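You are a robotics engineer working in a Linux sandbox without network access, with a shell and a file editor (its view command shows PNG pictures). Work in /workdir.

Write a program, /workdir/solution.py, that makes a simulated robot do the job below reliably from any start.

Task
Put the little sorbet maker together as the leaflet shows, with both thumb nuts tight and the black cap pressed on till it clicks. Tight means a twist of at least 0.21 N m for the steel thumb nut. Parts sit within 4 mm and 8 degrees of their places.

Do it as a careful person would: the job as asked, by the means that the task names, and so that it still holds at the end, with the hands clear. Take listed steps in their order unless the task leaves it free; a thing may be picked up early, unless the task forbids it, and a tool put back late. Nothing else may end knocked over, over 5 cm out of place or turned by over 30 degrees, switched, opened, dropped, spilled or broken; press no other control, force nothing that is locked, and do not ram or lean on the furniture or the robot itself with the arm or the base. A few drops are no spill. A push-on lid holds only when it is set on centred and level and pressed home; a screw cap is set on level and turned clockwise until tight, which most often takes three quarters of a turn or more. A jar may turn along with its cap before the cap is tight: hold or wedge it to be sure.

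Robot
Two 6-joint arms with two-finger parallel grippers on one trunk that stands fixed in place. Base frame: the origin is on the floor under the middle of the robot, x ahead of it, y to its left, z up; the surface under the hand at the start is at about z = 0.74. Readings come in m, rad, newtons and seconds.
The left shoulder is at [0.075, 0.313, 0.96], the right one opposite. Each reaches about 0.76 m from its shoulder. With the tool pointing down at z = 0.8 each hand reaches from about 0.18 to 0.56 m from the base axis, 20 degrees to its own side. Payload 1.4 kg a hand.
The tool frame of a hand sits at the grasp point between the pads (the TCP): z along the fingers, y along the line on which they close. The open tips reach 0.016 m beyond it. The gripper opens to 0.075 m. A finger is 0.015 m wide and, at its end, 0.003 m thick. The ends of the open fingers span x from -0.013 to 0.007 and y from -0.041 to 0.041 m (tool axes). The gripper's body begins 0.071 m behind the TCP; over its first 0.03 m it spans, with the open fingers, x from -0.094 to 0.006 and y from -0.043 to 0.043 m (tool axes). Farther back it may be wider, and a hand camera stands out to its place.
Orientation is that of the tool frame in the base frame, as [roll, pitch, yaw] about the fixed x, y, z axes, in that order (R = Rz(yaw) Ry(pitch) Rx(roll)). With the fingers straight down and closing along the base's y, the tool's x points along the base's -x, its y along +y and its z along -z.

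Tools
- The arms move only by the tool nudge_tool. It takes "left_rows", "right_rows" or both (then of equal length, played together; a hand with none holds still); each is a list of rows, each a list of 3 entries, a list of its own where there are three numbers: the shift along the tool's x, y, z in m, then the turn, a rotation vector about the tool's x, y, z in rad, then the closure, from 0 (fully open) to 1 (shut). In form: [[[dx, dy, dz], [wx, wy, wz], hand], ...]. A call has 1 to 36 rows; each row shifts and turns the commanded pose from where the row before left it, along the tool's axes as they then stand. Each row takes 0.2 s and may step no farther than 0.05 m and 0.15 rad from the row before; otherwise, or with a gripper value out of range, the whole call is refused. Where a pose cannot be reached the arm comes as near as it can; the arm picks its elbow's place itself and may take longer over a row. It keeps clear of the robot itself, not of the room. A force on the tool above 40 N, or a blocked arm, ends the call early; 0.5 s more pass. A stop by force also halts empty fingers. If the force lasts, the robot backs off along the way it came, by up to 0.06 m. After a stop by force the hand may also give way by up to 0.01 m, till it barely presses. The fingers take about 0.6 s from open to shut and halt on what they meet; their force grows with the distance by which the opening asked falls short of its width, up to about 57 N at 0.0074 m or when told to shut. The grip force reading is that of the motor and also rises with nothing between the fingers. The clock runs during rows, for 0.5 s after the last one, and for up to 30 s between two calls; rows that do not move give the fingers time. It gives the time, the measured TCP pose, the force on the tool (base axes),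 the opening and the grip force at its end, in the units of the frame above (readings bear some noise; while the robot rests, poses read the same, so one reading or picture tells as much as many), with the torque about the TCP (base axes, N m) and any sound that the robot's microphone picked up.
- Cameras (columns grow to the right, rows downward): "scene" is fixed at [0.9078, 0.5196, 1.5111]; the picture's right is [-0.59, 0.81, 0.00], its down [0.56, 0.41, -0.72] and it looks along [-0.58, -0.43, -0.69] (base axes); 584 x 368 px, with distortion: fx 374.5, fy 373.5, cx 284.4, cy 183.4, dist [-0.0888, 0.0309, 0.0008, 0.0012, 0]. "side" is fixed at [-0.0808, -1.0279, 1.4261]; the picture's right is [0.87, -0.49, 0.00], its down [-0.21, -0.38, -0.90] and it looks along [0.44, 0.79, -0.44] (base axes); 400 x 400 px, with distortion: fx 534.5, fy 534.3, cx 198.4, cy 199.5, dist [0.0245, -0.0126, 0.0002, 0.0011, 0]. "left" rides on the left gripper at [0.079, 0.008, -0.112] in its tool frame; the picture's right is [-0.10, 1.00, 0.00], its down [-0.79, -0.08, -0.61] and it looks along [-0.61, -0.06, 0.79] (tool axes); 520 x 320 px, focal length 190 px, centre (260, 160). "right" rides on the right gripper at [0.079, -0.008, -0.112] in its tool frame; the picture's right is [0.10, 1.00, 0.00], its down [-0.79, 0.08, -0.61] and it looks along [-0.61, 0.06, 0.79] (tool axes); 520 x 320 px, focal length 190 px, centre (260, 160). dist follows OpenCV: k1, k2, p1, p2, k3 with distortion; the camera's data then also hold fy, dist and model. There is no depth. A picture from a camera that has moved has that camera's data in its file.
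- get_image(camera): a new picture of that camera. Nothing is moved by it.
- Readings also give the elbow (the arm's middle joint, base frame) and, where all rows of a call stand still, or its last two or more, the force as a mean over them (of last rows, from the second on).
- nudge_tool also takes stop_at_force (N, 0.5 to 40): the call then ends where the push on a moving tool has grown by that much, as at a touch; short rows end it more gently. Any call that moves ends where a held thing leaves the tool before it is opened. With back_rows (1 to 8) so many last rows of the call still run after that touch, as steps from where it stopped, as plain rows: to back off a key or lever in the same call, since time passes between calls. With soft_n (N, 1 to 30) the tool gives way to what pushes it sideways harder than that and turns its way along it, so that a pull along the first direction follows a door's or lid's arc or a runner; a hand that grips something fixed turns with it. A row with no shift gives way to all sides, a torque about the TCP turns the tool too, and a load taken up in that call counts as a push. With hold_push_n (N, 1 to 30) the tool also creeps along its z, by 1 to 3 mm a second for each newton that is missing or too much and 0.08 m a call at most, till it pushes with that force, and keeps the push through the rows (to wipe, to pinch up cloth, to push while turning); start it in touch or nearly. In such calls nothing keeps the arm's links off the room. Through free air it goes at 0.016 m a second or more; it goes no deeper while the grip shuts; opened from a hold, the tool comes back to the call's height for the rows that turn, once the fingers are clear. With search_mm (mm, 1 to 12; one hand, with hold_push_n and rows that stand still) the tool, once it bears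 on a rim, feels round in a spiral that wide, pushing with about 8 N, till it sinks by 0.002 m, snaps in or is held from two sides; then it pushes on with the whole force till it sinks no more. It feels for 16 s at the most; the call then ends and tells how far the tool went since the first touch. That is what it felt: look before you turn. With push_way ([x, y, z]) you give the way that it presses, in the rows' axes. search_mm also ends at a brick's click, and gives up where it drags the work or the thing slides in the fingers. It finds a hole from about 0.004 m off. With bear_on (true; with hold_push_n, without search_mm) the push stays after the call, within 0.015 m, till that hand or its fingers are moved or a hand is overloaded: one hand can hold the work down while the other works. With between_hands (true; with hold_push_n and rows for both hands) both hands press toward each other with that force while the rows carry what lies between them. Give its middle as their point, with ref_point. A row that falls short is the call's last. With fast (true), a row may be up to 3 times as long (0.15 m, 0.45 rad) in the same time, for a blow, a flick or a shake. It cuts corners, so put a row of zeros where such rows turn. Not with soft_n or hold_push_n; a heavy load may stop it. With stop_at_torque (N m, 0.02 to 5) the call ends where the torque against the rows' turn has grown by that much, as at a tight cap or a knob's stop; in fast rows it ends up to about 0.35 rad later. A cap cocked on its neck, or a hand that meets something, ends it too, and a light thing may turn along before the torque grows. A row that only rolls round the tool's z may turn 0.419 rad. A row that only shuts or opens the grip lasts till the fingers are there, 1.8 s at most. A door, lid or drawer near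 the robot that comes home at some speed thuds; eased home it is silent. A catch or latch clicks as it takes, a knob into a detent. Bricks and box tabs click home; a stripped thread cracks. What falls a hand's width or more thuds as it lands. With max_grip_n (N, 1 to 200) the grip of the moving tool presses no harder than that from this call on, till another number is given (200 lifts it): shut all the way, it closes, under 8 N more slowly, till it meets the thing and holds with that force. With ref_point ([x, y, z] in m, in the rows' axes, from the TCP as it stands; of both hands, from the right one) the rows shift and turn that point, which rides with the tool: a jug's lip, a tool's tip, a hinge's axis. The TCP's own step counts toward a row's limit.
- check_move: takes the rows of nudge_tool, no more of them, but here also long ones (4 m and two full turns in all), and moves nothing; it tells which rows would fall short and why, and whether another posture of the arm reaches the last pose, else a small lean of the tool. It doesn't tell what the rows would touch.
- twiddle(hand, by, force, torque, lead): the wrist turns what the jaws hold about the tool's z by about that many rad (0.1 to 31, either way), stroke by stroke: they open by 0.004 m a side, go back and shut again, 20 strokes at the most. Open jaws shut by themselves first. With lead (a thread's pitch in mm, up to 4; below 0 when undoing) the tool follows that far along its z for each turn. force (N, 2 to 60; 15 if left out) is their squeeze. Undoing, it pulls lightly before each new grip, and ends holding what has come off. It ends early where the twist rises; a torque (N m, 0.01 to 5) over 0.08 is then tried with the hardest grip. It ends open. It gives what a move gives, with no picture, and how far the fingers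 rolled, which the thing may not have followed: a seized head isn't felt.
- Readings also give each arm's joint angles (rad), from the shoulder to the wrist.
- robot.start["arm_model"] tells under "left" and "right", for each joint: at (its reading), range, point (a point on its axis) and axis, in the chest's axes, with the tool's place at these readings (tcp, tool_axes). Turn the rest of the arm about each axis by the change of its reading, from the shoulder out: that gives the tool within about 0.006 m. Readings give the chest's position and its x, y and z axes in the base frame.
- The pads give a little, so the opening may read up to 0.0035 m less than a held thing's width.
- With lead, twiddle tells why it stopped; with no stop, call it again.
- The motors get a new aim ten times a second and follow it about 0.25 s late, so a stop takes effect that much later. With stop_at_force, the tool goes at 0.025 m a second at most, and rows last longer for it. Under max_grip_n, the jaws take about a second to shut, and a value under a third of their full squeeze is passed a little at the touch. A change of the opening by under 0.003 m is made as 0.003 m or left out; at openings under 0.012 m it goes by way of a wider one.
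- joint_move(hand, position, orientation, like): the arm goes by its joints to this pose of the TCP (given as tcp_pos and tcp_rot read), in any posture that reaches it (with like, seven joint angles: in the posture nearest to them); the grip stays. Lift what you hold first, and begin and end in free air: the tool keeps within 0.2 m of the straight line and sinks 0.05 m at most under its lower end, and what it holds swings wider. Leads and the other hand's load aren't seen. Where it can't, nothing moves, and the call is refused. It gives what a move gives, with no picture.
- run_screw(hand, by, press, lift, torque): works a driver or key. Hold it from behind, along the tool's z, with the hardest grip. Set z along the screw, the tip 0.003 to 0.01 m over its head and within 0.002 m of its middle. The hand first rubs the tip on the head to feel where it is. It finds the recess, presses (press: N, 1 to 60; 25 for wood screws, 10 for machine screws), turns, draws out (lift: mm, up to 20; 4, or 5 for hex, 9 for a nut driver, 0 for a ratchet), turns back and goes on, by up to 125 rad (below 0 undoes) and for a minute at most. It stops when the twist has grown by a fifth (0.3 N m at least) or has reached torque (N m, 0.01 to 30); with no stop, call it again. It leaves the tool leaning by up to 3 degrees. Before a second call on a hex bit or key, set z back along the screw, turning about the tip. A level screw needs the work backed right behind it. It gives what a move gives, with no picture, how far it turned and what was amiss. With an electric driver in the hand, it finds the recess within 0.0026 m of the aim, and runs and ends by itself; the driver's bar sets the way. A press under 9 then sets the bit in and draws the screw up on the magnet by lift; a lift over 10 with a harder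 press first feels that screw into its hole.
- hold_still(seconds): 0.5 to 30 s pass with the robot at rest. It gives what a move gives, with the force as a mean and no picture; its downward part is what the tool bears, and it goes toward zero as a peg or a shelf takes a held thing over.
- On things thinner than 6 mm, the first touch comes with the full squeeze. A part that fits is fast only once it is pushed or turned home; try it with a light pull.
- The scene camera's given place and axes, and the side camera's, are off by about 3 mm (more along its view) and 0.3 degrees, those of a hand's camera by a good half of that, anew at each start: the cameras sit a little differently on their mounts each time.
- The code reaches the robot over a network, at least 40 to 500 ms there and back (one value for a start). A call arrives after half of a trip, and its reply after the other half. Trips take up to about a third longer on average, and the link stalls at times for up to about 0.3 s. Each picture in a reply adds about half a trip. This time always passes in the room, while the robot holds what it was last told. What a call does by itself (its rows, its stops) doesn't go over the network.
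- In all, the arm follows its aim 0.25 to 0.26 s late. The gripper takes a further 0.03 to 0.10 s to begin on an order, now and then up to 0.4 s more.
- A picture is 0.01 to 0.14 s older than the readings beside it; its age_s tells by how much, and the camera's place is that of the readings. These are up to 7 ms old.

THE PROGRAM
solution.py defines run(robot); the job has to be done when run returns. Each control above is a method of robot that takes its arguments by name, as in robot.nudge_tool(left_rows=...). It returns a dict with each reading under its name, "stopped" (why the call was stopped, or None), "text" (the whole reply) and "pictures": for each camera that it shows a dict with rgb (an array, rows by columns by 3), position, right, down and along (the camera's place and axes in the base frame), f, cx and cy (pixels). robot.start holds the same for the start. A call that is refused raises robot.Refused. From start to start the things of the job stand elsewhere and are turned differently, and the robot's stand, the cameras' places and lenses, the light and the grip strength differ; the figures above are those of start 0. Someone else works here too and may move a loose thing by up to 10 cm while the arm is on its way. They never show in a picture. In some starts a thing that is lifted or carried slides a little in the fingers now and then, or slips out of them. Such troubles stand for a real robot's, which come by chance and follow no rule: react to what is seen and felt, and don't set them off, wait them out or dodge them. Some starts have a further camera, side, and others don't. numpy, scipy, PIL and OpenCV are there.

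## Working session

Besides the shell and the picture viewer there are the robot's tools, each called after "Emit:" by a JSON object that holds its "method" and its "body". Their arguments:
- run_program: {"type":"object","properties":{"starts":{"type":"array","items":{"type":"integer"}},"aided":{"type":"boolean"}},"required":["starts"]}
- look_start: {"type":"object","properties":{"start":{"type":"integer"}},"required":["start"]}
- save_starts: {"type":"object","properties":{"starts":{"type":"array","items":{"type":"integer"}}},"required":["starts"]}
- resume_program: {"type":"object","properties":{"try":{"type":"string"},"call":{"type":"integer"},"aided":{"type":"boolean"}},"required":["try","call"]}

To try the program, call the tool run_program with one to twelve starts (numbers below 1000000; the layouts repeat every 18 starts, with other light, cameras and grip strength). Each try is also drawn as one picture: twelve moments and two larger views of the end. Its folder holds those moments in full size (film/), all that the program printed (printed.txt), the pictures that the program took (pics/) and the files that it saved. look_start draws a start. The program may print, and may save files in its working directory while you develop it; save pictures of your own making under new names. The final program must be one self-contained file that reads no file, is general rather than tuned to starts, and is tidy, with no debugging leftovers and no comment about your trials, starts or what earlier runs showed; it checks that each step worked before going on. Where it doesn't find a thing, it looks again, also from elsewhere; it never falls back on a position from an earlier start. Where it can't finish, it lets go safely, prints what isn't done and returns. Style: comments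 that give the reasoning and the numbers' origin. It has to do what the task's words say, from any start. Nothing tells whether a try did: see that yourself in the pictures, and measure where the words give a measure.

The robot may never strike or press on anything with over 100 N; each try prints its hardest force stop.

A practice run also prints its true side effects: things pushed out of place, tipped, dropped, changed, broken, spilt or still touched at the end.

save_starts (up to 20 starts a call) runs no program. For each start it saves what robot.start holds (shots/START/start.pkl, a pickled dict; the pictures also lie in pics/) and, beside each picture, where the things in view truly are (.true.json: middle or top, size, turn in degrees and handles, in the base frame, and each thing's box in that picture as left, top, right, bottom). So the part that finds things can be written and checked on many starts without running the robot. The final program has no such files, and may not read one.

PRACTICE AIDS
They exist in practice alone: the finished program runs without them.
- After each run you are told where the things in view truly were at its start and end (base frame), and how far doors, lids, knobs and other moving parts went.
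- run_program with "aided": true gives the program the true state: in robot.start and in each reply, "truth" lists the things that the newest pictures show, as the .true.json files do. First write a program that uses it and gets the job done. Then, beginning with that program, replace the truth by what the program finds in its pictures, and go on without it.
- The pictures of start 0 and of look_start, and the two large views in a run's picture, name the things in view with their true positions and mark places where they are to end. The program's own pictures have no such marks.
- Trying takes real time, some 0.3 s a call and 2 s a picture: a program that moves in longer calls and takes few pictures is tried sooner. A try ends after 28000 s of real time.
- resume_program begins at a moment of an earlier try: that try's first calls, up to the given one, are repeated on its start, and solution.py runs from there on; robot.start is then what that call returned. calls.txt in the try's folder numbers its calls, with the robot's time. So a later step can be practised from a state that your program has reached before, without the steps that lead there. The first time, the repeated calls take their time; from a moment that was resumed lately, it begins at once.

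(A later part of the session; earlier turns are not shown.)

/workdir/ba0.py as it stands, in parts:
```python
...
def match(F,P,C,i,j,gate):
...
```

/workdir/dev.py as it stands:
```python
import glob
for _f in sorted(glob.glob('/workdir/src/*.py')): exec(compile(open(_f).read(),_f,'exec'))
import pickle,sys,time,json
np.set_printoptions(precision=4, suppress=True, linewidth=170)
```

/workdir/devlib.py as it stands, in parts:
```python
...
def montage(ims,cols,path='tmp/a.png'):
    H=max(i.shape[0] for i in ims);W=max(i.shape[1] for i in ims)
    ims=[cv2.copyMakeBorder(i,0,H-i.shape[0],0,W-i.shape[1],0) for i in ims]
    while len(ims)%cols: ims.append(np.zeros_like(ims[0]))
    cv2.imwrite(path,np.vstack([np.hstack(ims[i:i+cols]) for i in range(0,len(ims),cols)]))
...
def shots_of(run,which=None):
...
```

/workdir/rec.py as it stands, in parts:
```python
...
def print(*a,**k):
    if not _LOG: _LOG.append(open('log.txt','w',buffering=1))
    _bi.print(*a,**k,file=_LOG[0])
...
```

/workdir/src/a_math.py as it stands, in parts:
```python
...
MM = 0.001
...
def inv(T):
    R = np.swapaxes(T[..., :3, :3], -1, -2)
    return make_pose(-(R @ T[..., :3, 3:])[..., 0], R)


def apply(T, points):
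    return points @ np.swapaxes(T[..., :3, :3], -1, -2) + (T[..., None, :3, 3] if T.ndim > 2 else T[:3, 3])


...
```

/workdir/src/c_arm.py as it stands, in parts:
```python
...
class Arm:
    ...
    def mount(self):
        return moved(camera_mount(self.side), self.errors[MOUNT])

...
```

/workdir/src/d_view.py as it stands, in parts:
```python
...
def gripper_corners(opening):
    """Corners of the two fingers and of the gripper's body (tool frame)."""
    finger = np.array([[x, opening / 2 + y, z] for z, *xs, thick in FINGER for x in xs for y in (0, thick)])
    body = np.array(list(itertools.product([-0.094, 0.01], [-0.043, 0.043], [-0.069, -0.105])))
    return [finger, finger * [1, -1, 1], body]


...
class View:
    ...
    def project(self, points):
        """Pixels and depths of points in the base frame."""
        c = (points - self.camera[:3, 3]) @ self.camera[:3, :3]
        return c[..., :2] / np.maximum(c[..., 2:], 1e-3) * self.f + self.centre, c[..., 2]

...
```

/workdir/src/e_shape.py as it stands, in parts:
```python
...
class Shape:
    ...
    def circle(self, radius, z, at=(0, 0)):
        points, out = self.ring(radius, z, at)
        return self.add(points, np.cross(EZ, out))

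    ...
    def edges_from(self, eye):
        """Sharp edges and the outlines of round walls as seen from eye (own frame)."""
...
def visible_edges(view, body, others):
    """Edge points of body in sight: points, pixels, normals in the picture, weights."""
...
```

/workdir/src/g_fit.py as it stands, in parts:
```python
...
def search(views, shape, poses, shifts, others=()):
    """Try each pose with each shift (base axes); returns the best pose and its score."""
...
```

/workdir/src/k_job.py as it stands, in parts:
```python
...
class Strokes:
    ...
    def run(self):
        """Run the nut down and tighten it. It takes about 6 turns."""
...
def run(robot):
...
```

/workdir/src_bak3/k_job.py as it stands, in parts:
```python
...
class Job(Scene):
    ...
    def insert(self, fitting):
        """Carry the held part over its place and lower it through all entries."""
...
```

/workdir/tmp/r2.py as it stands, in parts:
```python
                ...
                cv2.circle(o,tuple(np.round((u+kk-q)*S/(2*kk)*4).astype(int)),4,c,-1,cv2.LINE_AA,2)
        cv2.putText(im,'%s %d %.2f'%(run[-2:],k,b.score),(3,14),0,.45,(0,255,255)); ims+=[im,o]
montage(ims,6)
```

View /workdir/tmp/a.png

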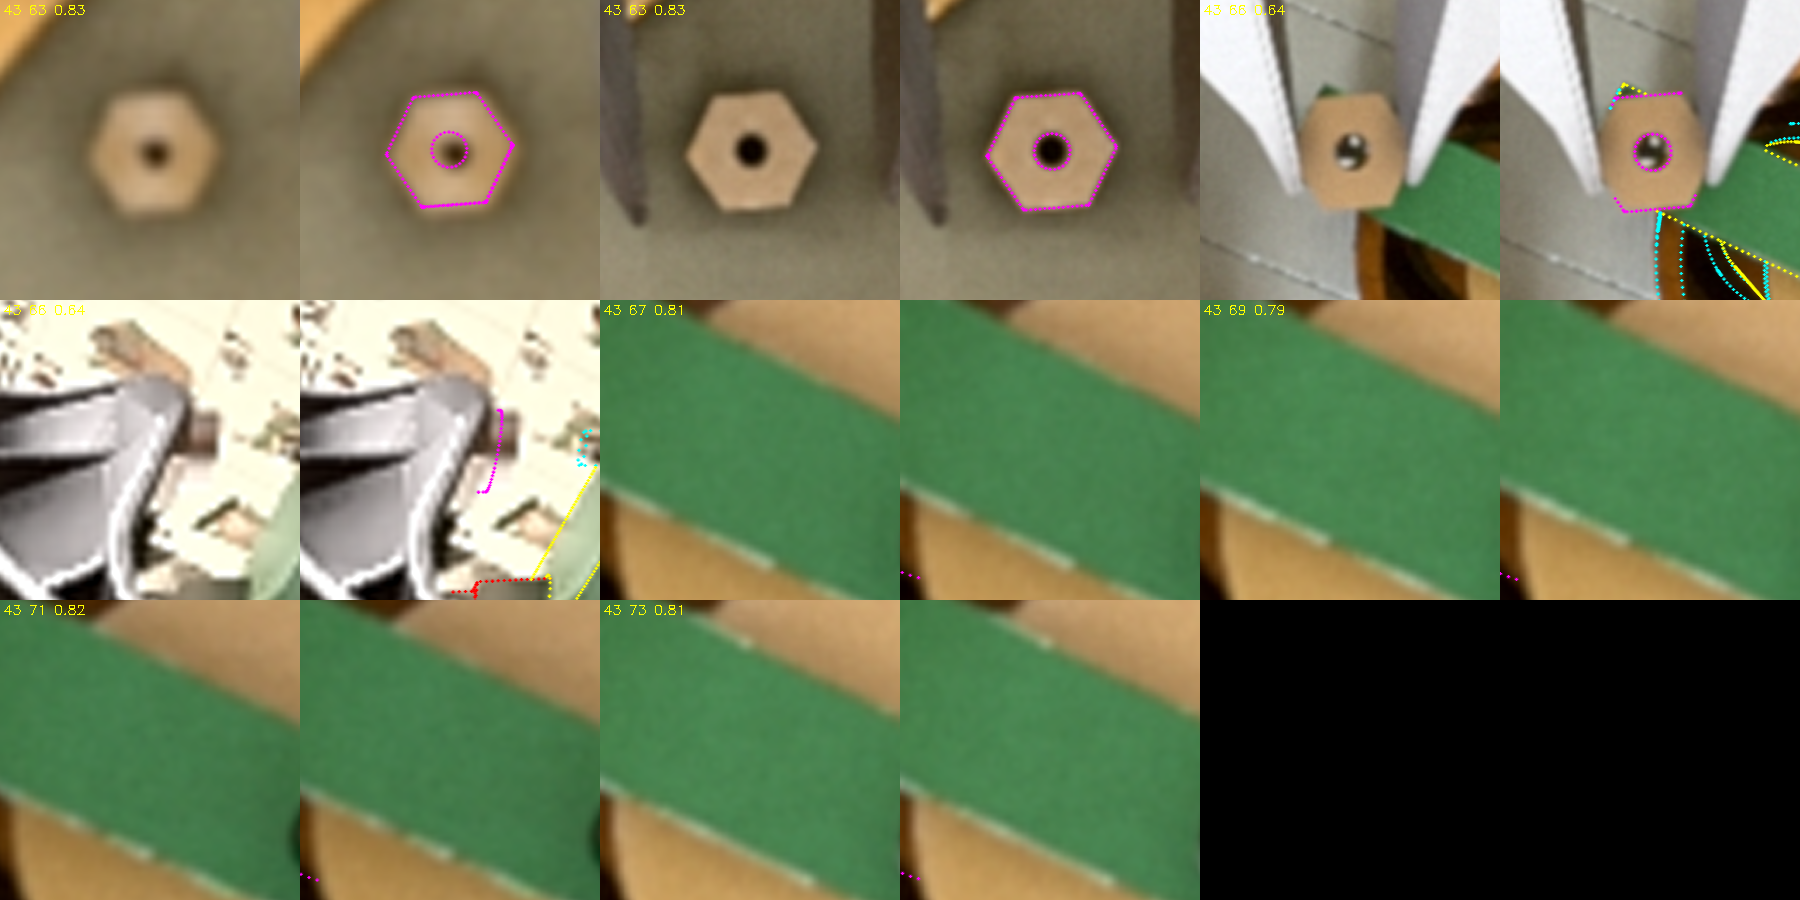

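```bash
cd /workdir; cat src/d_view.py | sed -n 1,110p; grep -n "def gripper_corners" -A22 src/*.py; grep -n "^FINGER" -B3 -A8 src/*.py
```

```text
# ----------------------------------------------------------------------------
# Pictures of the hand cameras, and the calibration of the arms from them.
# ----------------------------------------------------------------------------
# A finger in slices from its tip: z, from x, to x, thickness (tool frame, mm).
FINGER = np.array([[16, -5, 5, 3], [0, -13, 7, 7], [-55, -64, 13, 25], [-69, -94, 13, 27]]) * MM


def gripper_corners(opening):
    """Corners of the two fingers and of the gripper's body (tool frame)."""
    finger = np.array([[x, opening / 2 + y, z] for z, *xs, thick in FINGER for x in xs for y in (0, thick)])
    body = np.array(list(itertools.product([-0.094, 0.01], [-0.043, 0.043], [-0.069, -0.105])))
    return [finger, finger * [1, -1, 1], body]


GREEN, RED, BLACK = range(3)
# What the calibration leaves unexplained in a picture's pose (m, rad): in its own postures, and in far other ones.
VIEW_SPREAD = np.array([0.4 * MM] * 3 + [0.0008] * 3)
LOOSE_VIEW = np.array([2.5 * MM] * 3 + [0.008] * 3)


class View:
    """A picture of a hand's camera, with the state of the arm when it was taken."""

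    def __init__(self, arm, picture):
        self.arm, self.rgb, self.f = arm, picture["rgb"], picture["f"]
        # Array indices count from the middle of the first pixel.
        self.centre = np.array([picture["cx"], picture["cy"]]) - 0.5
        self.reading = camera_pose(picture)
        self.skew = difference(self.reading, forward(arm.side, arm.q) @ camera_mount(arm.side))
        self.q, self.play, self.opening = arm.angles(self.reading), arm.play.copy(), arm.opening
        self.rest = np.zeros(6)
        self.place(self.rest)
        self.spread, self.blockers = VIEW_SPREAD, []
        self.clear = np.pad(self.free_mask(3)[2:-2, 2:-2], 2)
        # Lightness and colour; the colour counts extra, as green on grey differs in little else.
        smooth = cv2.GaussianBlur(self.rgb.astype(np.float32), (0, 0), 0.6)
        self.colour = cv2.cvtColor(smooth, cv2.COLOR_RGB2YCrCb) * np.float32([1, 1.5, 1.5])
        # How green, red and black each pixel is, up to 255. Wood has under 2.2 times as much red as green.
        r, g, b = np.moveaxis(smooth, 2, 0)
        tints = 14 * (g - r) / (r + g + 20) - 0.7, 8 * (r - 2.2 * g) / (r + g + b + 20) - 0.25, 2.5 - smooth.max(2) / 35
        self.tints = np.uint8(255 * np.clip(np.dstack(tints), 0, 1))
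        self.faint = 5.0        # step in colour per pixel at which an edge counts half
        self.field = cv2.GaussianBlur(edge_field(self.colour, self.faint) * (self.clear > 0)[..., None], (0, 0), 0.8)

    def place(self, rest):
        """Set the camera's pose from the calibration and a small rest beyond it."""
        self.frames = self.arm.true_frames(self.q, self.play)
        self.camera = moved(self.frames[6] @ self.arm.mount(), rest)
        self.tool = self.camera @ inv(self.arm.mount())

    def set_camera(self, camera):
        self.rest = difference(camera, self.frames[6] @ self.arm.mount())
        self.place(self.rest)

    def by_errors(self):
        """Derivative of the camera's pose by the arm's calibration unknowns."""
        position, R = self.camera[:3, 3], self.tool[:3, :3]
        joints = jacobian(self.frames, position)
        foot = carried(position - SHOULDER[self.arm.side])
        return np.hstack([joints, joints * gravity_torque(self.frames), foot, np.kron(np.eye(2), R)])

    def project(self, points):
        """Pixels and depths of points in the base frame."""
        c = (points - self.camera[:3, 3]) @ self.camera[:3, :3]
        return c[..., :2] / np.maximum(c[..., 2:], 1e-3) * self.f + self.centre, c[..., 2]

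    def rays(self, pixels):
        c = np.concatenate([(pixels - self.centre) / self.f, np.ones(pixels.shape[:-1] + (1,))], -1)
        return unit(c @ self.camera[:3, :3].T)

    def by_point(self, points):
        """Derivative of the pixels by the points: shape (n, 2, 3)."""
        R = self.camera[:3, :3]
        c = (points - self.camera[:3, 3]) @ R
        z = np.maximum(c[:, 2], 1e-3)[:, None, None]
        return self.f / z * (R.T[None, :2] - c[:, :2, None] / z * R[:, 2])

    def free_mask(self, margin):
        """Nonzero where the hand's own gripper does not cover the picture."""
        mask = np.full(self.rgb.shape[:2], 255, np.uint8)
        for corners in gripper_corners(self.opening):
            pixels = self.project(apply(self.tool, corners))[0]
            cv2.fillConvexPoly(mask, cv2.convexHull(np.round(pixels).astype(np.int32)), 0)
        mask[280:, 150:370] = 0     # the wrist behind the body
        return cv2.erode(mask, cv2.getStructuringElement(cv2.MORPH_ELLIPSE, (2 * margin + 1,) * 2))


def find_features(view):
    sift = cv2.SIFT_create(1500, contrastThreshold=0.02, enable_precise_upscale=True)
    keys, codes = sift.detectAndCompute(cv2.cvtColor(view.rgb, cv2.COLOR_RGB2GRAY), view.free_mask(9))
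    return np.array([key.pt for key in keys]), np.sqrt(codes / codes.sum(1, keepdims=True))


def match_features(a, b, features_a, features_b, gate):
    """Index pairs of like features whose rays pass each other within gate (rad)."""
    (pixels_a, codes_a), (pixels_b, codes_b) = features_a, features_b
    rays_a, rays_b = a.rays(pixels_a), b.rays(pixels_b)
    base = unit(b.camera[:3, 3] - a.camera[:3, 3])
    possible = ((np.abs(unit(np.cross(base, rays_a)) @ rays_b.T) < gate) & (rays_a @ rays_b.T > 0.5)
                & ((rays_a @ base)[:, None] - rays_b @ base > -gate))
    cost = np.where(possible, 2 - 2 * codes_a @ codes_b.T, 4)
    best, second = np.partition(cost, 1, axis=1)[:, :2].T
    partner = cost.argmin(1)
    i = np.flatnonzero((best < 0.64 * second) & (best < 0.22) & (cost.argmin(0)[partner] == np.arange(len(cost))))
    j = partner[i]
    if gate > 0.05:
        # While the poses are still degrees off, the pairs must agree among themselves.
        if len(i) < 15:
            return i[:0], j[:0]
src/d_view.py:9:def gripper_corners(opening):
src/d_view.py-10-    """Corners of the two fingers and of the gripper's body (tool frame)."""
src/d_view.py-11-    finger = np.array([[x, opening / 2 + y, z] for z, *xs, thick in FINGER for x in xs for y in (0, thick)])
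src/d_view.py-12-    body = np.array(list(itertools.product([-0.094, 0.01], [-0.043, 0.043], [-0.069, -0.105])))
src/d_view.py-13-    return [finger, finger * [1, -1, 1], body]
src/d_view.py-14-
src/d_view.py-15-
src/d_view.py-16-GREEN, RED, BLACK = range(3)
src/d_view.py-17-# What the calibration leaves unexplained in a picture's pose (m, rad): in its own postures, and in far other ones.
src/d_view.py-18-VIEW_SPREAD = np.array([0.4 * MM] * 3 + [0.0008] * 3)
src/d_view.py-19-LOOSE_VIEW = np.array([2.5 * MM] * 3 + [0.008] * 3)
src/d_view.py-20-
src/d_view.py-21-
src/d_view.py-22-class View:
src/d_view.py-23-    """A picture of a hand's camera, with the state of the arm when it was taken."""
src/d_view.py-24-
src/d_view.py-25-    def __init__(self, arm, picture):
src/d_view.py-26-        self.arm, self.rgb, self.f = arm, picture["rgb"], picture["f"]
src/d_view.py-27-        # Array indices count from the middle of the first pixel.
src/d_view.py-28-        self.centre = np.array([picture["cx"], picture["cy"]]) - 0.5
src/d_view.py-29-        self.reading = camera_pose(picture)
src/d_view.py-30-        self.skew = difference(self.reading, forward(arm.side, arm.q) @ camera_mount(arm.side))
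src/d_view.py-31-        self.q, self.play, self.opening = arm.angles(self.reading), arm.play.copy(), arm.opening
src/d_view.py-3-# Pictures of the hand cameras, and the calibration of the arms from them.
src/d_view.py-4-# ----------------------------------------------------------------------------
src/d_view.py-5-# A finger in slices from its tip: z, from x, to x, thickness (tool frame, mm).
src/d_view.py:6:FINGER = np.array([[16, -5, 5, 3], [0, -13, 7, 7], [-55, -64, 13, 25], [-69, -94, 13, 27]]) * MM
src/d_view.py-7-
src/d_view.py-8-
src/d_view.py-9-def gripper_corners(opening):
src/d_view.py-10-    """Corners of the two fingers and of the gripper's body (tool frame)."""
src/d_view.py-11-    finger = np.array([[x, opening / 2 + y, z] for z, *xs, thick in FINGER for x in xs for y in (0, thick)])
src/d_view.py-12-    body = np.array(list(itertools.product([-0.094, 0.01], [-0.043, 0.043], [-0.069, -0.105])))
src/d_view.py-13-    return [finger, finger * [1, -1, 1], body]
src/d_view.py-14-
```

```bash
cd /workdir; cat > tmp/r3.py <<'E'
import sys; sys.path.insert(0,'/workdir')
from devlib import *
# r3.py run:shot ... observer view with the working hand's fingers drawn
ims=[]
for a in sys.argv[1:]:
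    p=a.split(':'); run,k=p[0],int(p[1])
    views,bodies,others,cams=shots_of(run,[k])[k]
    own=views[0]; v=views[1]; v.camera=cams[1]
    b=bodies[0]; r=float(p[2])*MM if len(p)>2 else .045; u,d=v.project(apply(b.pose,b.shape.middle)); kk=r/d*v.f
    S=450; M=np.array([[-2*kk/S,0,u[0]+kk],[0,-2*kk/S,u[1]+kk]]); im=cv2.warpAffine(v.rgb[...,::-1],M,(S,S),flags=cv2.INTER_CUBIC|cv2.WARP_INVERSE_MAP); o=im.copy()
    tool=cams[0]@inv(own.arm.mount())
    def put(q,c): cv2.circle(o,tuple(np.round((u+kk-q)*S/(2*kk)*4).astype(int)),5,c,-1,cv2.LINE_AA,2)
    for c in gripper_corners(own.opening):
        px=v.project(apply(tool,c))[0]; h=cv2.convexHull(np.float32((u+kk-px)*S/(2*kk))).astype(int); cv2.polylines(o,[h],True,(0,200,0),1)
    for bb,c in zip(bodies,[(255,0,255)]+[(255,255,0),(0,255,255),(0,0,255)]*5):
        if bb is b:
            pts=bb.shape.edges_from(apply(inv(bb.pose),v.camera[:3,3]))[0]
            for q in v.project(apply(bb.pose,pts))[0]: put(q,c)
        else:
            for q in visible_edges(v,bb,[x for x in (*bodies,*others) if x is not bb])[1]: put(q,c)
    cv2.putText(im,'%s %d %.2f'%(run[-2:],k,b.score),(3,14),0,.45,(0,255,255)); ims+=[im,o]
montage(ims,4)
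E
python3 tmp/r3.py 022_start43:66 022_start43:72 022_start43:76 022_start43:84 022_start43:90 022_start43:92
```

```text
(no output)
```

View /workdir/tmp/a.png

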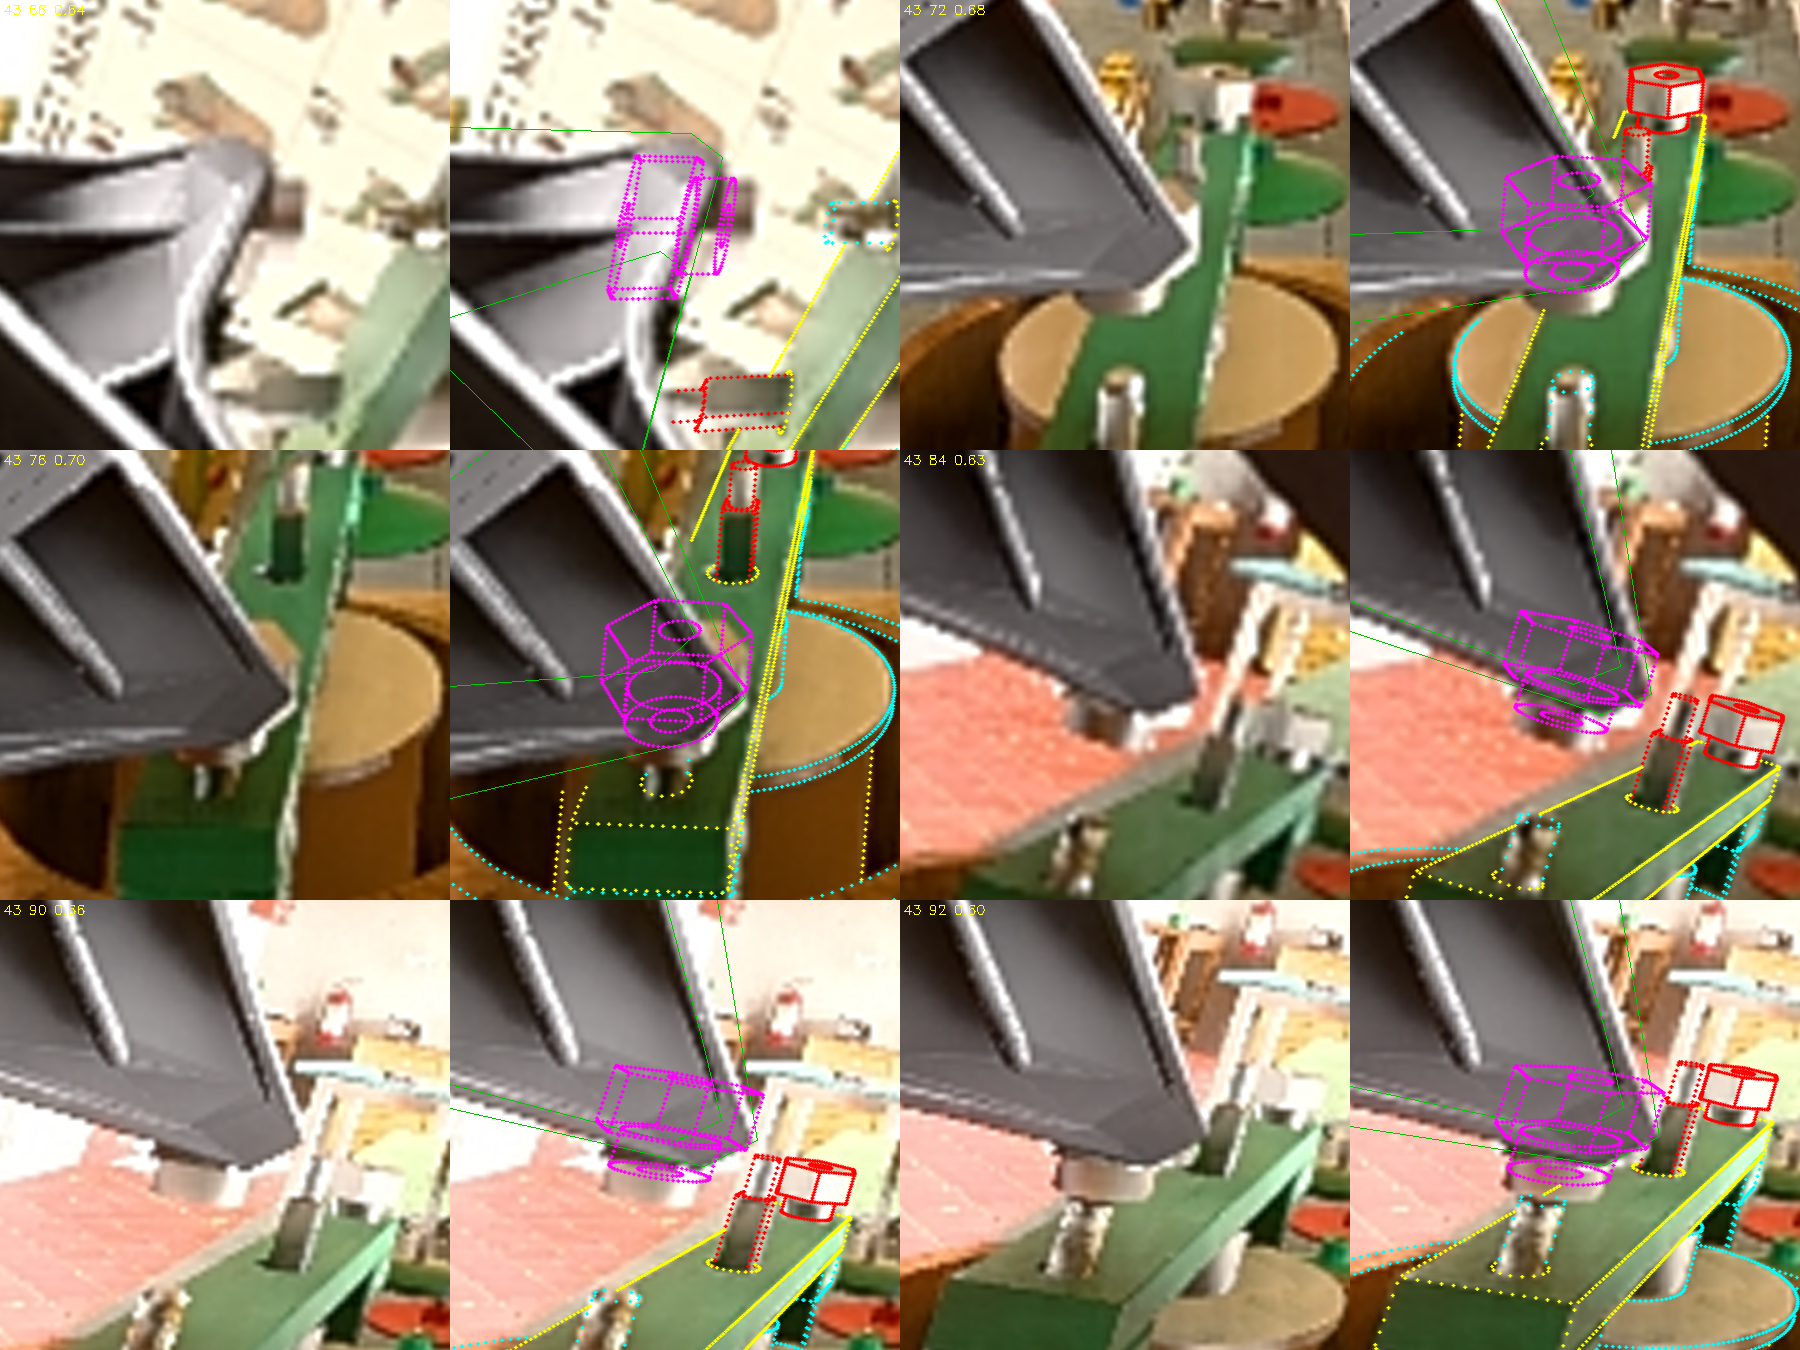

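```bash
cd /workdir; grep -h " tug " runs/022_*/log.txt | sed 's/^\[[0-9]*\]//' | awk '{print}' | head -60; cat tmp/turns.py
```

```text
  tug [0.6, 0.6, 0.6] 1.2
  tug [1.0, -0.5, -0.8] -0.2
  tug [2.1, -2.2, -2.0] 6.4
  tug [1.0, -1.0, -0.4] 0.2
  tug [-0.9, -1.2, -1.3] 0.4
  tug [2.4, -2.1, -0.3] 5.3
  tug [0.6, -0.5, 0.0] 2.5
  tug [-0.5, -1.6, -1.4] 0.6
  tug [2.4, -1.2, -0.1] 0.9
  tug [0.1, -1.8, -1.2] -0.1
  tug [0.5, -0.3, 0.5] 9.1
  tug [1.4, -0.6, -0.4] 0.2
  tug [0.5, -0.1, -0.0] -0.2
  tug [0.6, -0.3, -1.4] -0.4
  tug [1.1, -3.6, -3.0] 4.1
  tug [-1.2, -2.2, -1.7] 0.8
  tug [0.8, 0.0, -0.4] -0.1
  tug [1.4, -2.3, -1.0] 4.1
  tug [1.0, -0.5, -0.5] 1.6
  tug [0.3, -0.9, -0.5] 1.1
  tug [1.6, -5.5, -5.1] 10.1
  tug [3.6, -6.6, -2.6] 11.6
  tug [2.0, -2.1, -0.9] 0.3
import re,sys,glob
for f in sorted(glob.glob(f'runs/{sys.argv[1]}_*/log.txt')):
    tot=0; seen=False; o=[]; free=[]
    for l in open(f):
        if 'adopt?' in l: tot=0; seen=False
        m=re.search(r'turn (-?\d+) (-?\d+) to go (\S+) off \[(.*?)\] tq \[(.*?)\] open (\S+)',l)
        if m:
            tot+=int(m[2])-int(m[1]); tq=float(m[5].split(',')[2])
            if not seen and (tq>230 or float(m[6])>.0255): seen=True; o.append('%.2f(%d,%s, step %d)'%(tot/360,tq,m[6],int(m[2])-int(m[1])))
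            elif not seen: free.append(tq)
        if 'Trouble' in l and not seen and tot: o.append('T@%.2f'%(tot/360))
    print(f[5:16],o,'free',min(free),max(free))
```

```bash
cd /workdir; for s in 37 46 48; do echo == $s; grep -E "turn|regrip|>>|Trouble|checkpoint" runs/022_start$s/log.txt | grep -B14 "checkpoint 4nut" | sed -e 's/\.0\([],]\)/\1/g' -e 's/, / /g' | cut -c1-150; done
```

```text
== 37
   turn 51 53 to go 0.28 off [0.3 -0.4 -1.1] tq [70 140 90] open 0.0245 33.0
   turn 53 55 to go 0.28 off [0.3 -0.6 -0.9] tq [-40 30 90] open 0.0245 32.6
   regrip 0 0 [-0.6 0.1 0.2] [0.4 0.3 -1.4] 0.0248
   turn 0 177 to go 0.00 off [-2.4 -3.5 0.2] tq [-40 -210 530] open 0.0258 35.6
   regrip 0 0 [0 0.3 -0.4] [0.3 0.2 -1.3] 0.0272
   >> 800.5 stopped in row 27 (left hand): the held thing left the tool; the commanded pose is now the measured one ['stopped in row 27 (left hand): t
   turn 0 86 to go 0.00 off [13.6 -15.9 3.1] tq [-30 -10 0] open 0.0 0.1
Trouble: the hand has come off a nut (stopped in row 27 (left hand): the held thing left the tool; the commanded pose is now the measured one) t 801.5
   regrip 5 5 [0.2 -0 -2.1] [0 0 0] 0.0269
   >> 828.4 stopped in row 4 (left hand): the torque grew by the amount asked; the commanded pose is now the measured one ['stopped in row 4 (left han
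   turn 5 6 to go 0.00 off [1.5 1.7 2.1] tq [190 120 80] open 0.0272 33.5
   turn 6 6 to go 0.00 off [0.1 0.2 1.5] tq [-200 -70 240] open 0.0272 34.2
   turn 6 7 to go 0.00 off [0.3 0.1 1.7] tq [-10 40 510] open 0.0272 34.5
   turn 7 9 to go 0.00 off [0.4 0.1 2] tq [150 140 540] open 0.0272 35.4
== checkpoint 4nut call 326 t 839.8 real 1716
== 46
   regrip 16 16 [-0.9 0.2 1.4] [-0.1 0.5 -1.2] 0.0247
   >> 701.7 stopped in row 9 (right hand): the torque grew by the amount asked; the commanded pose is now the measured one ['stopped in row 9 (right h
   turn 16 38 to go 0.41 off [-0 0.9 -1.4] tq [-30 120 40] open 0.0247 29.9
   turn 38 39 to go 0.40 off [0.5 0.2 -1.5] tq [-20 -180 90] open 0.0247 30.3
   turn 39 41 to go 0.40 off [0.7 0.1 -1.6] tq [70 -170 90] open 0.0247 29.6
   turn 41 43 to go 0.39 off [0.5 -0 -1.7] tq [30 150 80] open 0.0247 30.3
   turn 43 46 to go 0.39 off [0.7 -0.1 -1.3] tq [-130 210 100] open 0.0247 29.8
   turn 46 47 to go 0.38 off [0.7 -0.1 -1.4] tq [-50 0 100] open 0.0247 30.1
   turn 47 49 to go 0.38 off [0.7 -0 -1.4] tq [-50 80 60] open 0.0247 30.2
   regrip 0 0 [-0.9 -1 -0.2] [-0.2 0.7 -0.5] 0.0247
   >> 727.3 stopped in row 5 (right hand): the torque grew by the amount asked; the commanded pose is now the measured one ['stopped in row 5 (right h
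   turn 0 128 to go 0.02 off [0.2 1.1 -0.3] tq [90 -50 40] open 0.0247 29.5
   turn 128 128 to go 0.02 off [0.5 0.8 -0.2] tq [-180 120 290] open 0.0247 29.7
   turn 128 128 to go 0.02 off [0.5 0.5 0.1] tq [-20 120 530] open 0.0247 29.5
== checkpoint 4nut call 301 t 734.8 real 1610
== 48
   >> 723.1 stopped in row 5 (left hand): the torque grew by the amount asked; the commanded pose is now the measured one ['stopped in row 5 (left han
   turn 0 5 to go 0.11 off [2 1.6 -0.3] tq [170 200 10] open 0.0248 30.9
   turn 5 6 to go 0.11 off [0.9 0.2 -0.6] tq [-340 -100 70] open 0.0248 30.8
   turn 6 8 to go 0.10 off [1 0 -0.5] tq [-240 -110 80] open 0.0248 30.7
   turn 8 10 to go 0.10 off [1 0.2 -0.4] tq [-250 -20 60] open 0.0248 30.3
   turn 10 12 to go 0.09 off [0.9 0.4 -0.4] tq [230 360 80] open 0.0248 30.9
   turn 12 14 to go 0.08 off [0.8 0.4 -0.3] tq [190 310 120] open 0.0248 31.4
   turn 14 16 to go 0.08 off [0.8 0.3 -0.4] tq [-70 110 120] open 0.0248 30.1
   regrip 16 16 [-0.3 -0.3 0.3] [-0.6 -0.3 -1.7] 0.0248
   >> 741.5 stopped in row 3 (left hand): the torque grew by the amount asked; the commanded pose is now the measured one ['stopped in row 3 (left han
   turn 16 137 to go 0.00 off [1.9 -4.2 -0.3] tq [-10 -250 -30] open 0.0244 29.2
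   turn 137 137 to go 0.00 off [1.4 -4.4 -0.5] tq [-80 -40 330] open 0.0244 29.3
   turn 137 138 to go 0.00 off [1.1 -4.8 -0.7] tq [40 -140 470] open 0.0244 29.2
   turn 138 140 to go 0.00 off [1 -4.7 -0.5] tq [10 -310 680] open 0.0244 30.4
== checkpoint 4nut call 293 t 750.0 real 1650
```

```bash
cd /workdir; grep -n -E "tug \[(1.6|3.6|0.5, -0.3)" runs/022_*/log.txt; for s in 50; do awk '/checkpoint 6crank/{p=1} p' runs/022_start$s/log.txt | sed -e 's/\.0\([],]\)/\1/g' -e 's/, / /g' | grep -v -e "trim" -e "measured [pdlbn]" -e "measured c[ar][na]" -e "sighted pail" -e "T [0-9]* [pdlbn]" -e "T [0-9]* can" | cut -c1-170 | head -70; done
```

```text
runs/022_start43/log.txt:1088:  tug [0.5, -0.3, 0.5] 9.1
runs/022_start50/log.txt:742:  tug [1.6, -5.5, -5.1] 10.1
runs/022_start50/log.txt:760:  tug [3.6, -6.6, -2.6] 11.6
== checkpoint 6crank call 575 t 1648.6 real 3376
cap left 3.2 width 22.0 pitch 12 12 sweep 0 t 1648.6
  sighted cap [2.5 -0.8 -0.2 0 -0 0] 0.67 18
[112]  sighted cap [-1.3 1.9 0.1 0.1 0.1 0] 0.52 26
[113]  sighted cap [0 -0.3 0.2 0 0 -0] 0.6 45
[114]   arrive [-0.7 -0 -1.1 3.7 -2.4 -0.9] [-3.1 -0.2 5.5 -7.1 3.5 -3] [0.3 -1.4 -1 -2.1 0.3 1.9]
  at pick [0.6 0.4 0.8] [-0.6 -0.4 -0.8 3.8 -0.7 -0.9]
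  closed [-1 0.2 -1.7 3.8 -3.3 -0] 0.021 57.2
  lifted [0.5 -0.3 -0.4 6 -0.6 -2.4] 0.021 [-1.1 -0.3 -3.4]
      T 588 cap [0.317 0.071 1.018] -59.0 0 [1.008 1.029]
[115]  observer options 60 [ 1.04 -0.05  0.41  0.49 -0.15 -0.41] [-183 -120.1 74.1] 1.7
      T 592 cap [0.419 0.013 0.986] -59.0 0 [0.975 0.996]
[116]  reconsider [0.1 0 -0.4 1.9 -2.6 0] 0.77 [0.2 0.5 -0.6 52.5 -17.8 0.3] 0.8 34
  measured cap [0.3 -0 -0.5 1 -0.8 0] 0.77 34 [-1.2 -0.2 236.9 -8.2 1.9 -269.3] 
[117]   arrive [0.7 -0.7 -0.9 2.3 2.3 -1.4] [-1 8.1 -9.7 4.8 0.9 0.6] [1.2 -1.4 -0.5 -1.4 -0.3 1.3]
      T 595 cap [0.418 0.013 0.966] -58.0 0 [0.956 0.976]
[118]  reconsider [0 0.1 -0 0.9 -2 -0] 0.8 [-0 0.5 0.4 76.1 -24.3 -0.4] 0.81 33
  measured cap [0.1 0 0.1 -0.1 0.2 0] 0.78 33 [-0.3 0.7 216.9 3 -0.9 -261.1] 
  dip crank 30.0 [[0.3 -0.9 0.6]] [-4.1 2.1 0.2]
  rubbed [1.2 0.6 0.7 7.1 -8.6 0.1]
  sink crank 30.0 -5.4
  tug [1.6 -5.5 -5.1] 10.1
  seat [3.7 -3.5 9.6 -35.5 -22.9 3.4] [6 -2.8 5.2]
      T 614 crank [0.386 0.013 0.954] 178.0 4 [0.918 0.991]
      T 614 cap [0.423 0.011 0.964] -58.0 2 [0.954 0.975]
[120]  reconsider [-0.4 0.4 -0.1 -2 -2.2 0] 0.74 [-0.4 0.2 -0.4 -53.2 13 -1.5] 0.73 33
  measured cap [-0.2 0.2 -0.2 -0.4 -0.1 -0] 0.77 33 [-3.2 -4.2 215.5 -29.2 31.9 -257.5] 
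[121]  rubbed [2.6 -3.3 10 -31.6 -9.8 3.8]
  tug [3.6 -6.6 -2.6] 11.6
  lifted [1.5 1.8 1.9 -8.2 -3.9 6] 0.021 [-4.6 3 -3.3]
  observer options 60 [ 1.25 -0.41  0.94  0.08 -0.53 -0.54] [-231.5 -172.8 45.3] 1.9
      T 623 crank [0.386 0.014 0.954] 178.0 4 [0.918 0.991]
      T 623 cap [0.421 0.015 0.984] -58.0 0 [0.974 0.994]
[122]  reconsider [0.3 -0.2 0.1 0.4 0.2 -0] 0.78 [0.3 0.2 0.6 75.1 -23.3 0.4] 0.74 28
  measured cap [0.1 -0.1 0.2 -0.3 0.3 -0] 0.72 28 [1.7 -1.8 235.5 -5.9 7.9 -257.5] 
[123]   arrive [-0.1 -0.4 -1.5 1.1 6.3 1.3] [-0.4 5.7 -2.7 2.7 -2.1 -1.7] [1.3 -2.2 0.5 -1.5 -1.3 1.3]
      T 626 cap [0.418 0.012 0.965] -58.0 1 [0.954 0.975]
[124]  reconsider [0 -0.1 0 1.1 -0.9 -0] 0.78 [0 0.1 0.4 50.8 -16.7 -0.5] 0.78 28
  measured cap [0 -0.1 0 0.3 0.1 -0] 0.75 28 [-1.7 1.1 216.3 8.9 0.2 -269.6] 
  dip crank 30.0 [[0.7 -0.7 1]] [-0.3 0.7 1.4]
  rubbed [1.8 0.6 0.8 5.6 -15.4 -0]
  sink crank 30.0 -8.8
  tug [2 -2.1 -0.9] 0.3
  seat [1.6 -1.1 -0 -13.4 -8.5 0.5] [5.2 -2.9 3.2]
      T 647 crank [0.386 0.012 0.954] -179.0 5 [0.918 0.991]
      T 647 cap [0.42 0.012 0.954] -58.0 1 [0.944 0.964]
[126]  reconsider [-0.3 0 -0.4 -0.4 1 -0] 0.71 [-0.4 0.2 -0.7 11.4 9.7 -8.7] 0.71 46
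  measured cap [-0.2 0.1 -0.6 -0.8 2.7 -0] 0.7 46 [-1.4 -1.6 205 -8.9 13.6 -254.6] 
[127]  adopt? [-1.4 -1.6 0 -7.1 14.6 7.2]
cap left 1.4 width 0.0 pitch 16 False sweep 0 t 1818.0
[129]  sighted cap [0.3 0.4 -0.2 0.1 -0.1 0] 0.67 52
[130]   arrive [1.1 1.2 -2.6 7.4 2.7 3.4] [2 5.7 0.8 0.3 4.3 -0.3] [0.5 -2.8 1 -1.7 -0.8 0.6]
   arrive [0.3 0.6 -3 4 8.2 3.4] [2.2 6.7 0.7 1.5 -1.7 -1.6] [0.3 -3.4 0.9 -1.8 -1.3 0.6]
   arrive [1.3 0.6 -0.7 1.2 -0.2 -2.4] [2.4 3.9 -3.9 1 -0.2 5] [0.1 -4 0.8 -1.9 -1.1 0.8]
  at pick [-1.3 -1 1.2] [0.5 0.4 -0.7 3 0.6 7.2]
  touch [1.2 -0.1 0] 0.3245754203334956 [ 0.09399317 -0.07321795 -0.99287684]
  press 4 [-0.1 0.1 -0.9 -1 1.7 -0.6] [1.9 -1.1 4.2]
  press 8 [0.4 0.1 -2.6 -0.1 0.2 -1] [-4.1 3.4 3.8]
  press 12 [0.5 0.3 -3.8 3.9 1.4 -0.8] [-5.9 5 6.1]
  press 16 [0.5 0 -4.6 3.9 1.4 -0.8] [-2.2 0.9 13.2]
  press 20 [0.9 -0.5 -5.9 5.6 2.5 -1.8] [-2 3 16.2]
  press 24 [1.8 0.9 -7 6.2 -0.4 1.1] [-6.8 5.6 15.9]
  press 28 [1.5 -0.2 -8.3 8.7 3.3 -1.6] [-6.1 5.3 20.5]
   >> 1866.2 None ['heard: snap'] ['heard']
  press 32 [0.8 0.1 -11.3 17.1 12.5 -1.1] [-2.4 2.5 25.9]
== checkpoint 7cap call 671 t 1870.1 real 3837
      T 674 crank [0.386 0.013 0.954] -179.0 4 [0.918 0.991]
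      T 674 cap [0.421 0.013 0.953] -57.0 0 [0.942 0.963]
== end t 1878.3 calls 675 real 3847 cpu 158 rss 377
```

```bash
cd /workdir; cat > tmp/zerr.py <<'E'
import re,sys,glob,numpy as np
# estimated foot height of the held part over the pail vs truth
for f in sorted(glob.glob(f'runs/{sys.argv[1]}_*/log.txt')):
    T={}; o=[]; cur=None; first=False
    for l in open(f):
        l=re.sub(r'^\[\d+\]','',l)
        m=re.match(r'(\w+) (left|right) \S+ width \S+ pitch (\S+) (\S+)',l)
        if m: cur=m[1]; o.append('| %s %s%s:'%(m[1],m[2][0],m[3]))
        m=re.search(r' T \d+ (\w+) \[(.*?)\] (\S+) (\S+) \[(.*?),',l)
        if m and float(m[5])>.76 and not (m[1]=='nut' and abs(float(m[5])-.923)<.0015): T[m[1]]=float(m[5])*1e3-740
        if 'reconsider' in l: first=True
        m=re.search(r'measured (\w+) \[.*?\] \S+ \S+ \[(.*?)\]',l)
        if m and first:
            first=False
            if m[1] in T: o.append('%.1f'%(float(m[2].split(',')[2])-T[m[1]]))
    print(f[5:16],re.sub(r'\| \w+ \w+: (?=\|)','',' '.join(o)+' |'))
E
python3 tmp/zerr.py 022; ./L 022_start43 "t 1948.9" 80 | cut -c1-130
```

```text
022_start37 | can r30: 5.9 0.9 -19.8 | dasher r48: 1.1 -147.6 | lid r42: 1.4 1.8 1.7 | bridge l36: 0.9 1.9 0.6 | nut l36: 2.0 3.0 3.1 | nut l48: 1.6 1.5 1.8 | crank l39: 3.0 1.6 | crank l40: 0.7 1.1 9.1 | cap l30: 1.4 1.2 1.0 0.9 1.1 1.5 1.0 |
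022_start41 | can r30: 3.5 1.0 -16.8 | dasher r42: 3.2 -148.4 | lid r42: 2.6 2.5 2.0 | bridge l42: 2.3 1.5 0.9 | nut l36: 2.2 1.9 1.8 | nut r30: 0.9 0.9 1.4 | crank l52: 1.3 2.4 | crank l27: 3.1 2.6 6.5 | cap l36: 1.8 1.6 0.2 |
022_start42 | can r30: 2.3 0.7 -19.8 | dasher r48: 1.5 -148.1 | lid r0: 2.1 1.6 1.3 | bridge l42: 1.6 1.2 0.6 | nut r18: 3.8 3.3 1.6 | nut r48: 2.2 1.7 1.6 | crank r21: 1.4 1.8 6.9 | cap r12: 1.5 1.8 0.4 |
022_start43 | can r36: 5.0 1.8 -21.6 | dasher r48: 1.0 -147.8 | lid l30: 2.0 3.2 2.3 | bridge l30: 1.3 1.2 1.4 0.9 | nut l12: 1.2 0.9 1.4 | nut l36: 5.6 5.7 5.8 5.7 5.7 4.8 | nut l36: 5.1 6.1 4.6 5.3 4.1 4.4 | nut l36: 5.6 5.2 1.2 5.3 4.9 1.5 | nut l36: 4.7 5.0 3.8 5.0 4.3 4.1 | nut l36: 4.8 5.5 4.1 4.9 4.8 3.9 | nut l36: 5.3 4.8 4.6 4.8 4.2 1.2 |
022_start45 | can r30: 3.3 1.1 -17.9 | dasher r36: 0.9 -149.5 | lid r0: 2.1 2.3 1.6 | bridge l18: 2.5 2.4 0.4 | nut l0: 1.4 1.0 1.7 |
022_start46 | can r24: 3.2 1.7 -18.5 | dasher r42: 2.2 -150.3 | lid r0: 2.5 2.6 1.4 | bridge r36: 1.4 1.3 1.1 | nut r18: 1.0 0.7 1.1 | nut l48: 1.5 1.0 1.4 | crank r47: 1.7 1.5 6.4 | cap r30: 1.7 0.8 0.4 |
022_start48 | can r30: 4.0 2.0 -19.2 | dasher r54: 1.2 -151.2 | lid r36: 2.6 2.5 2.5 | bridge l30: 2.0 0.9 0.5 | nut l12: 1.5 1.9 2.1 | nut l48: 0.5 0.8 1.3 | crank l48: 1.4 1.6 6.7 | cap l24: 1.8 1.9 1.7 1.3 |
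022_start50 | can r30: 3.3 1.4 -21.8 | dasher r48: 0.9 -149.3 | lid l12: 2.1 2.7 1.7 | bridge l32: 2.1 0.7 1.1 | nut l36: 5.5 4.2 4.2 4.8 4.4 4.7 | nut l36: 4.2 2.8 2.2 | nut r12: 1.2 1.4 1.1 1.6 | crank l33: 1.9 1.4 7.5 | cap l12: 1.9 0.9 1.5 1.5 2.3 1.0 |
nut right 7.8 width 28.9 pitch 30 False sweep 130 t 1948.9
   arrive [-0.2 0.3 -0.6 4.7 3 -1.3] [-1.2 -0.1 2.5 -2.4 4.8 2.8] [-0.5 -1.5 -0.9 -2.3 0.3 2.2]
  at pick [-1 -1.4 -3.5] [-1 -0.1 -1.1 4 2.5 -1.8]
   regrip 10 11 [-0.4 0.8 -1.8] [0 0 0] 0.0245
   turn 11 119 to go 5.70 off [-0.7 0.9 1.9] tq [-160 20 100] open 0.0245 31.7
   regrip 0 0 [-1.2 0.4 -1] [0 0.4 -0.9] 0.0245
   turn 0 120 to go 5.37 off [-0.6 1.3 0.7] tq [60 30 120] open 0.0245 32.1
   regrip 0 0 [-0.6 -0.3 -0.3] [-0 0.6 -1.4] 0.0246
   turn 0 120 to go 5.03 off [-0.6 1 0] tq [-10 -110 150] open 0.0246 30.6
   regrip 0 0 [-1.1 0.4 -0.4] [0 0.5 -1.6] 0.0246
   turn 0 119 to go 4.70 off [-0.8 1.1 0.3] tq [-60 160 130] open 0.0246 31.2
   regrip 0 0 [-0.7 0.4 1.4] [-0 0.8 -1.8] 0.0246
   turn 0 119 to go 4.37 off [-0.6 1 -1.4] tq [-30 50 50] open 0.0246 31.3
   regrip 0 0 [-0.7 0.5 -0.8] [-0.1 1 -1.1] 0.0246
   turn 0 119 to go 4.04 off [-0.9 0.7 0.7] tq [-150 210 90] open 0.0246 31.3
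   regrip 0 0 [-0.8 -1.1 -0.1] [-0.1 1.3 -1.5] 0.0246
   turn 0 119 to go 3.71 off [0.4 0.3 -0.2] tq [-130 190 120] open 0.0246 31.5
   regrip 0 0 [-0.8 0.7 -0.7] [-0 0.9 -1.5] 0.0246
   turn 0 119 to go 3.38 off [-1 1 0.4] tq [40 -140 120] open 0.0245 31.0
   regrip 0 0 [-0.5 -0.1 0.3] [-0.1 1.3 -1.9] 0.0246
   turn 0 119 to go 3.05 off [-0.3 0.2 -0.2] tq [-240 140 140] open 0.0246 31.8
   regrip 0 0 [-0.6 -0.4 0] [-0.1 1.2 -1.7] 0.0246
   turn 0 119 to go 2.72 off [-0.4 0.4 -0.1] tq [-30 -90 130] open 0.0246 31.9
   regrip 0 0 [0 -0.1 0] [-0.1 1.1 -1.7] 0.0246
   turn 0 119 to go 2.38 off [-0.4 0.3 -0.3] tq [160 -180 130] open 0.0246 30.9
   regrip 0 0 [-0.2 0.4 0.1] [-0.1 1 -1.7] 0.0246
   turn 0 119 to go 2.05 off [-1.4 0.6 -0.1] tq [-190 170 130] open 0.0246 31.8
   regrip 0 0 [-0 -0.5 0.5] [-0.1 1.2 -1.6] 0.0246
   turn 0 120 to go 1.72 off [-0.4 0.4 0.1] tq [-10 70 110] open 0.0246 31.9
   regrip 0 0 [0.2 -0.3 -0.5] [-0.1 1 -1.4] 0.0246
   turn 0 119 to go 1.39 off [-0.2 -0.1 0.5] tq [-10 -160 120] open 0.0246 31.9
   regrip 0 0 [-0 0.3 -0.1] [-0 0.9 -1.7] 0.0246
   turn 0 119 to go 1.06 off [-0.7 0.3 0.1] tq [-240 170 120] open 0.0246 30.7
   regrip 0 0 [-0.5 -0.3 -0.4] [-0.1 1 -1.7] 0.0246
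   turn 0 120 to go 0.73 off [-0.2 0 0.6] tq [0 -140 180] open 0.0246 31.5
   regrip 0 0 [-0.2 -0.3 0.2] [-0 0.9 -1.9] 0.0246
   turn 0 119 to go 0.40 off [0.2 -0.1 -0.1] tq [-130 -30 80] open 0.0246 31.7
   regrip 0 0 [-0.5 0.6 -0.9] [-0 0.8 -1.8] 0.0246
   turn 0 120 to go 0.07 off [-0.7 0.1 0.8] tq [-90 -40 100] open 0.0246 32.0
   regrip 0 0 [-0.3 0.1 -0.4] [-0.1 1.1 -2.2] 0.0246
   turn 0 119 to go 0.00 off [6.9 -3.2 0.5] tq [40 50 340] open 0.0266 34.7
   regrip 0 0 [2.4 0.7 0] [-0.1 1.2 -2.4] 0.0282
   >> 2190.6 stopped in row 25 (right hand): the held thing left the tool 
   turn 0 80 to go 0.00 off [17.6 1.9 8.5] tq [-40 100 60] open 0.0 21.6
Trouble: the hand has come off a nut (stopped in row 25 (right hand): the held thing left the tool) t 2191.3
nut right 7.7 width 28.9 pitch 30 False sweep 130 t 2194.4
Trouble: the nut is not where it was t 2203.3
  locate nut 0.02 [2.9 -1.5 1.9 8 -188.7 322.1] 0.5839705913946763
  locate nut 0.13 [1.1 -0.7 0.9 21.7 -26.3 -427.9] 0.6257442053725064
  adopt? [-0.6 -0.7 -6.6 0 0 -97.8]
nut right 7.7 width 28.9 pitch 30 False sweep 130 t 2308.2
   arrive [0.1 1.2 0.1 0.8 -2.7 1.3] [2.4 0.7 -0.5 -2.9 -1.2 0.5] [0.3 0.4 -0.8 -2.1 0.5 -0.9]
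  at pick [0.8 -1.5 -1.4] [-0.7 0.2 -1.1 -1.8 -2.9 4.9]
   regrip 31 31 [0.3 0.5 -0.1] [0 0 0] 0.0245
   >> 2335.3 stopped in row 16 (right hand): the held thing left the tool 
   turn 31 77 to go 0.59 off [-19.3 -5.4 -2.1] tq [0 10 0] open 0.0 2.8
Trouble: the hand has come off a nut (stopped in row 16 (right hand): the held thing left the tool) t 2336.1
Stopped as the hand has come off a nut (stopped in row 16 (right hand): the held thing left the tool). Not done: the second nut ti
== end t 2345.7 calls 939 real 5118 cpu 192 rss 383
```

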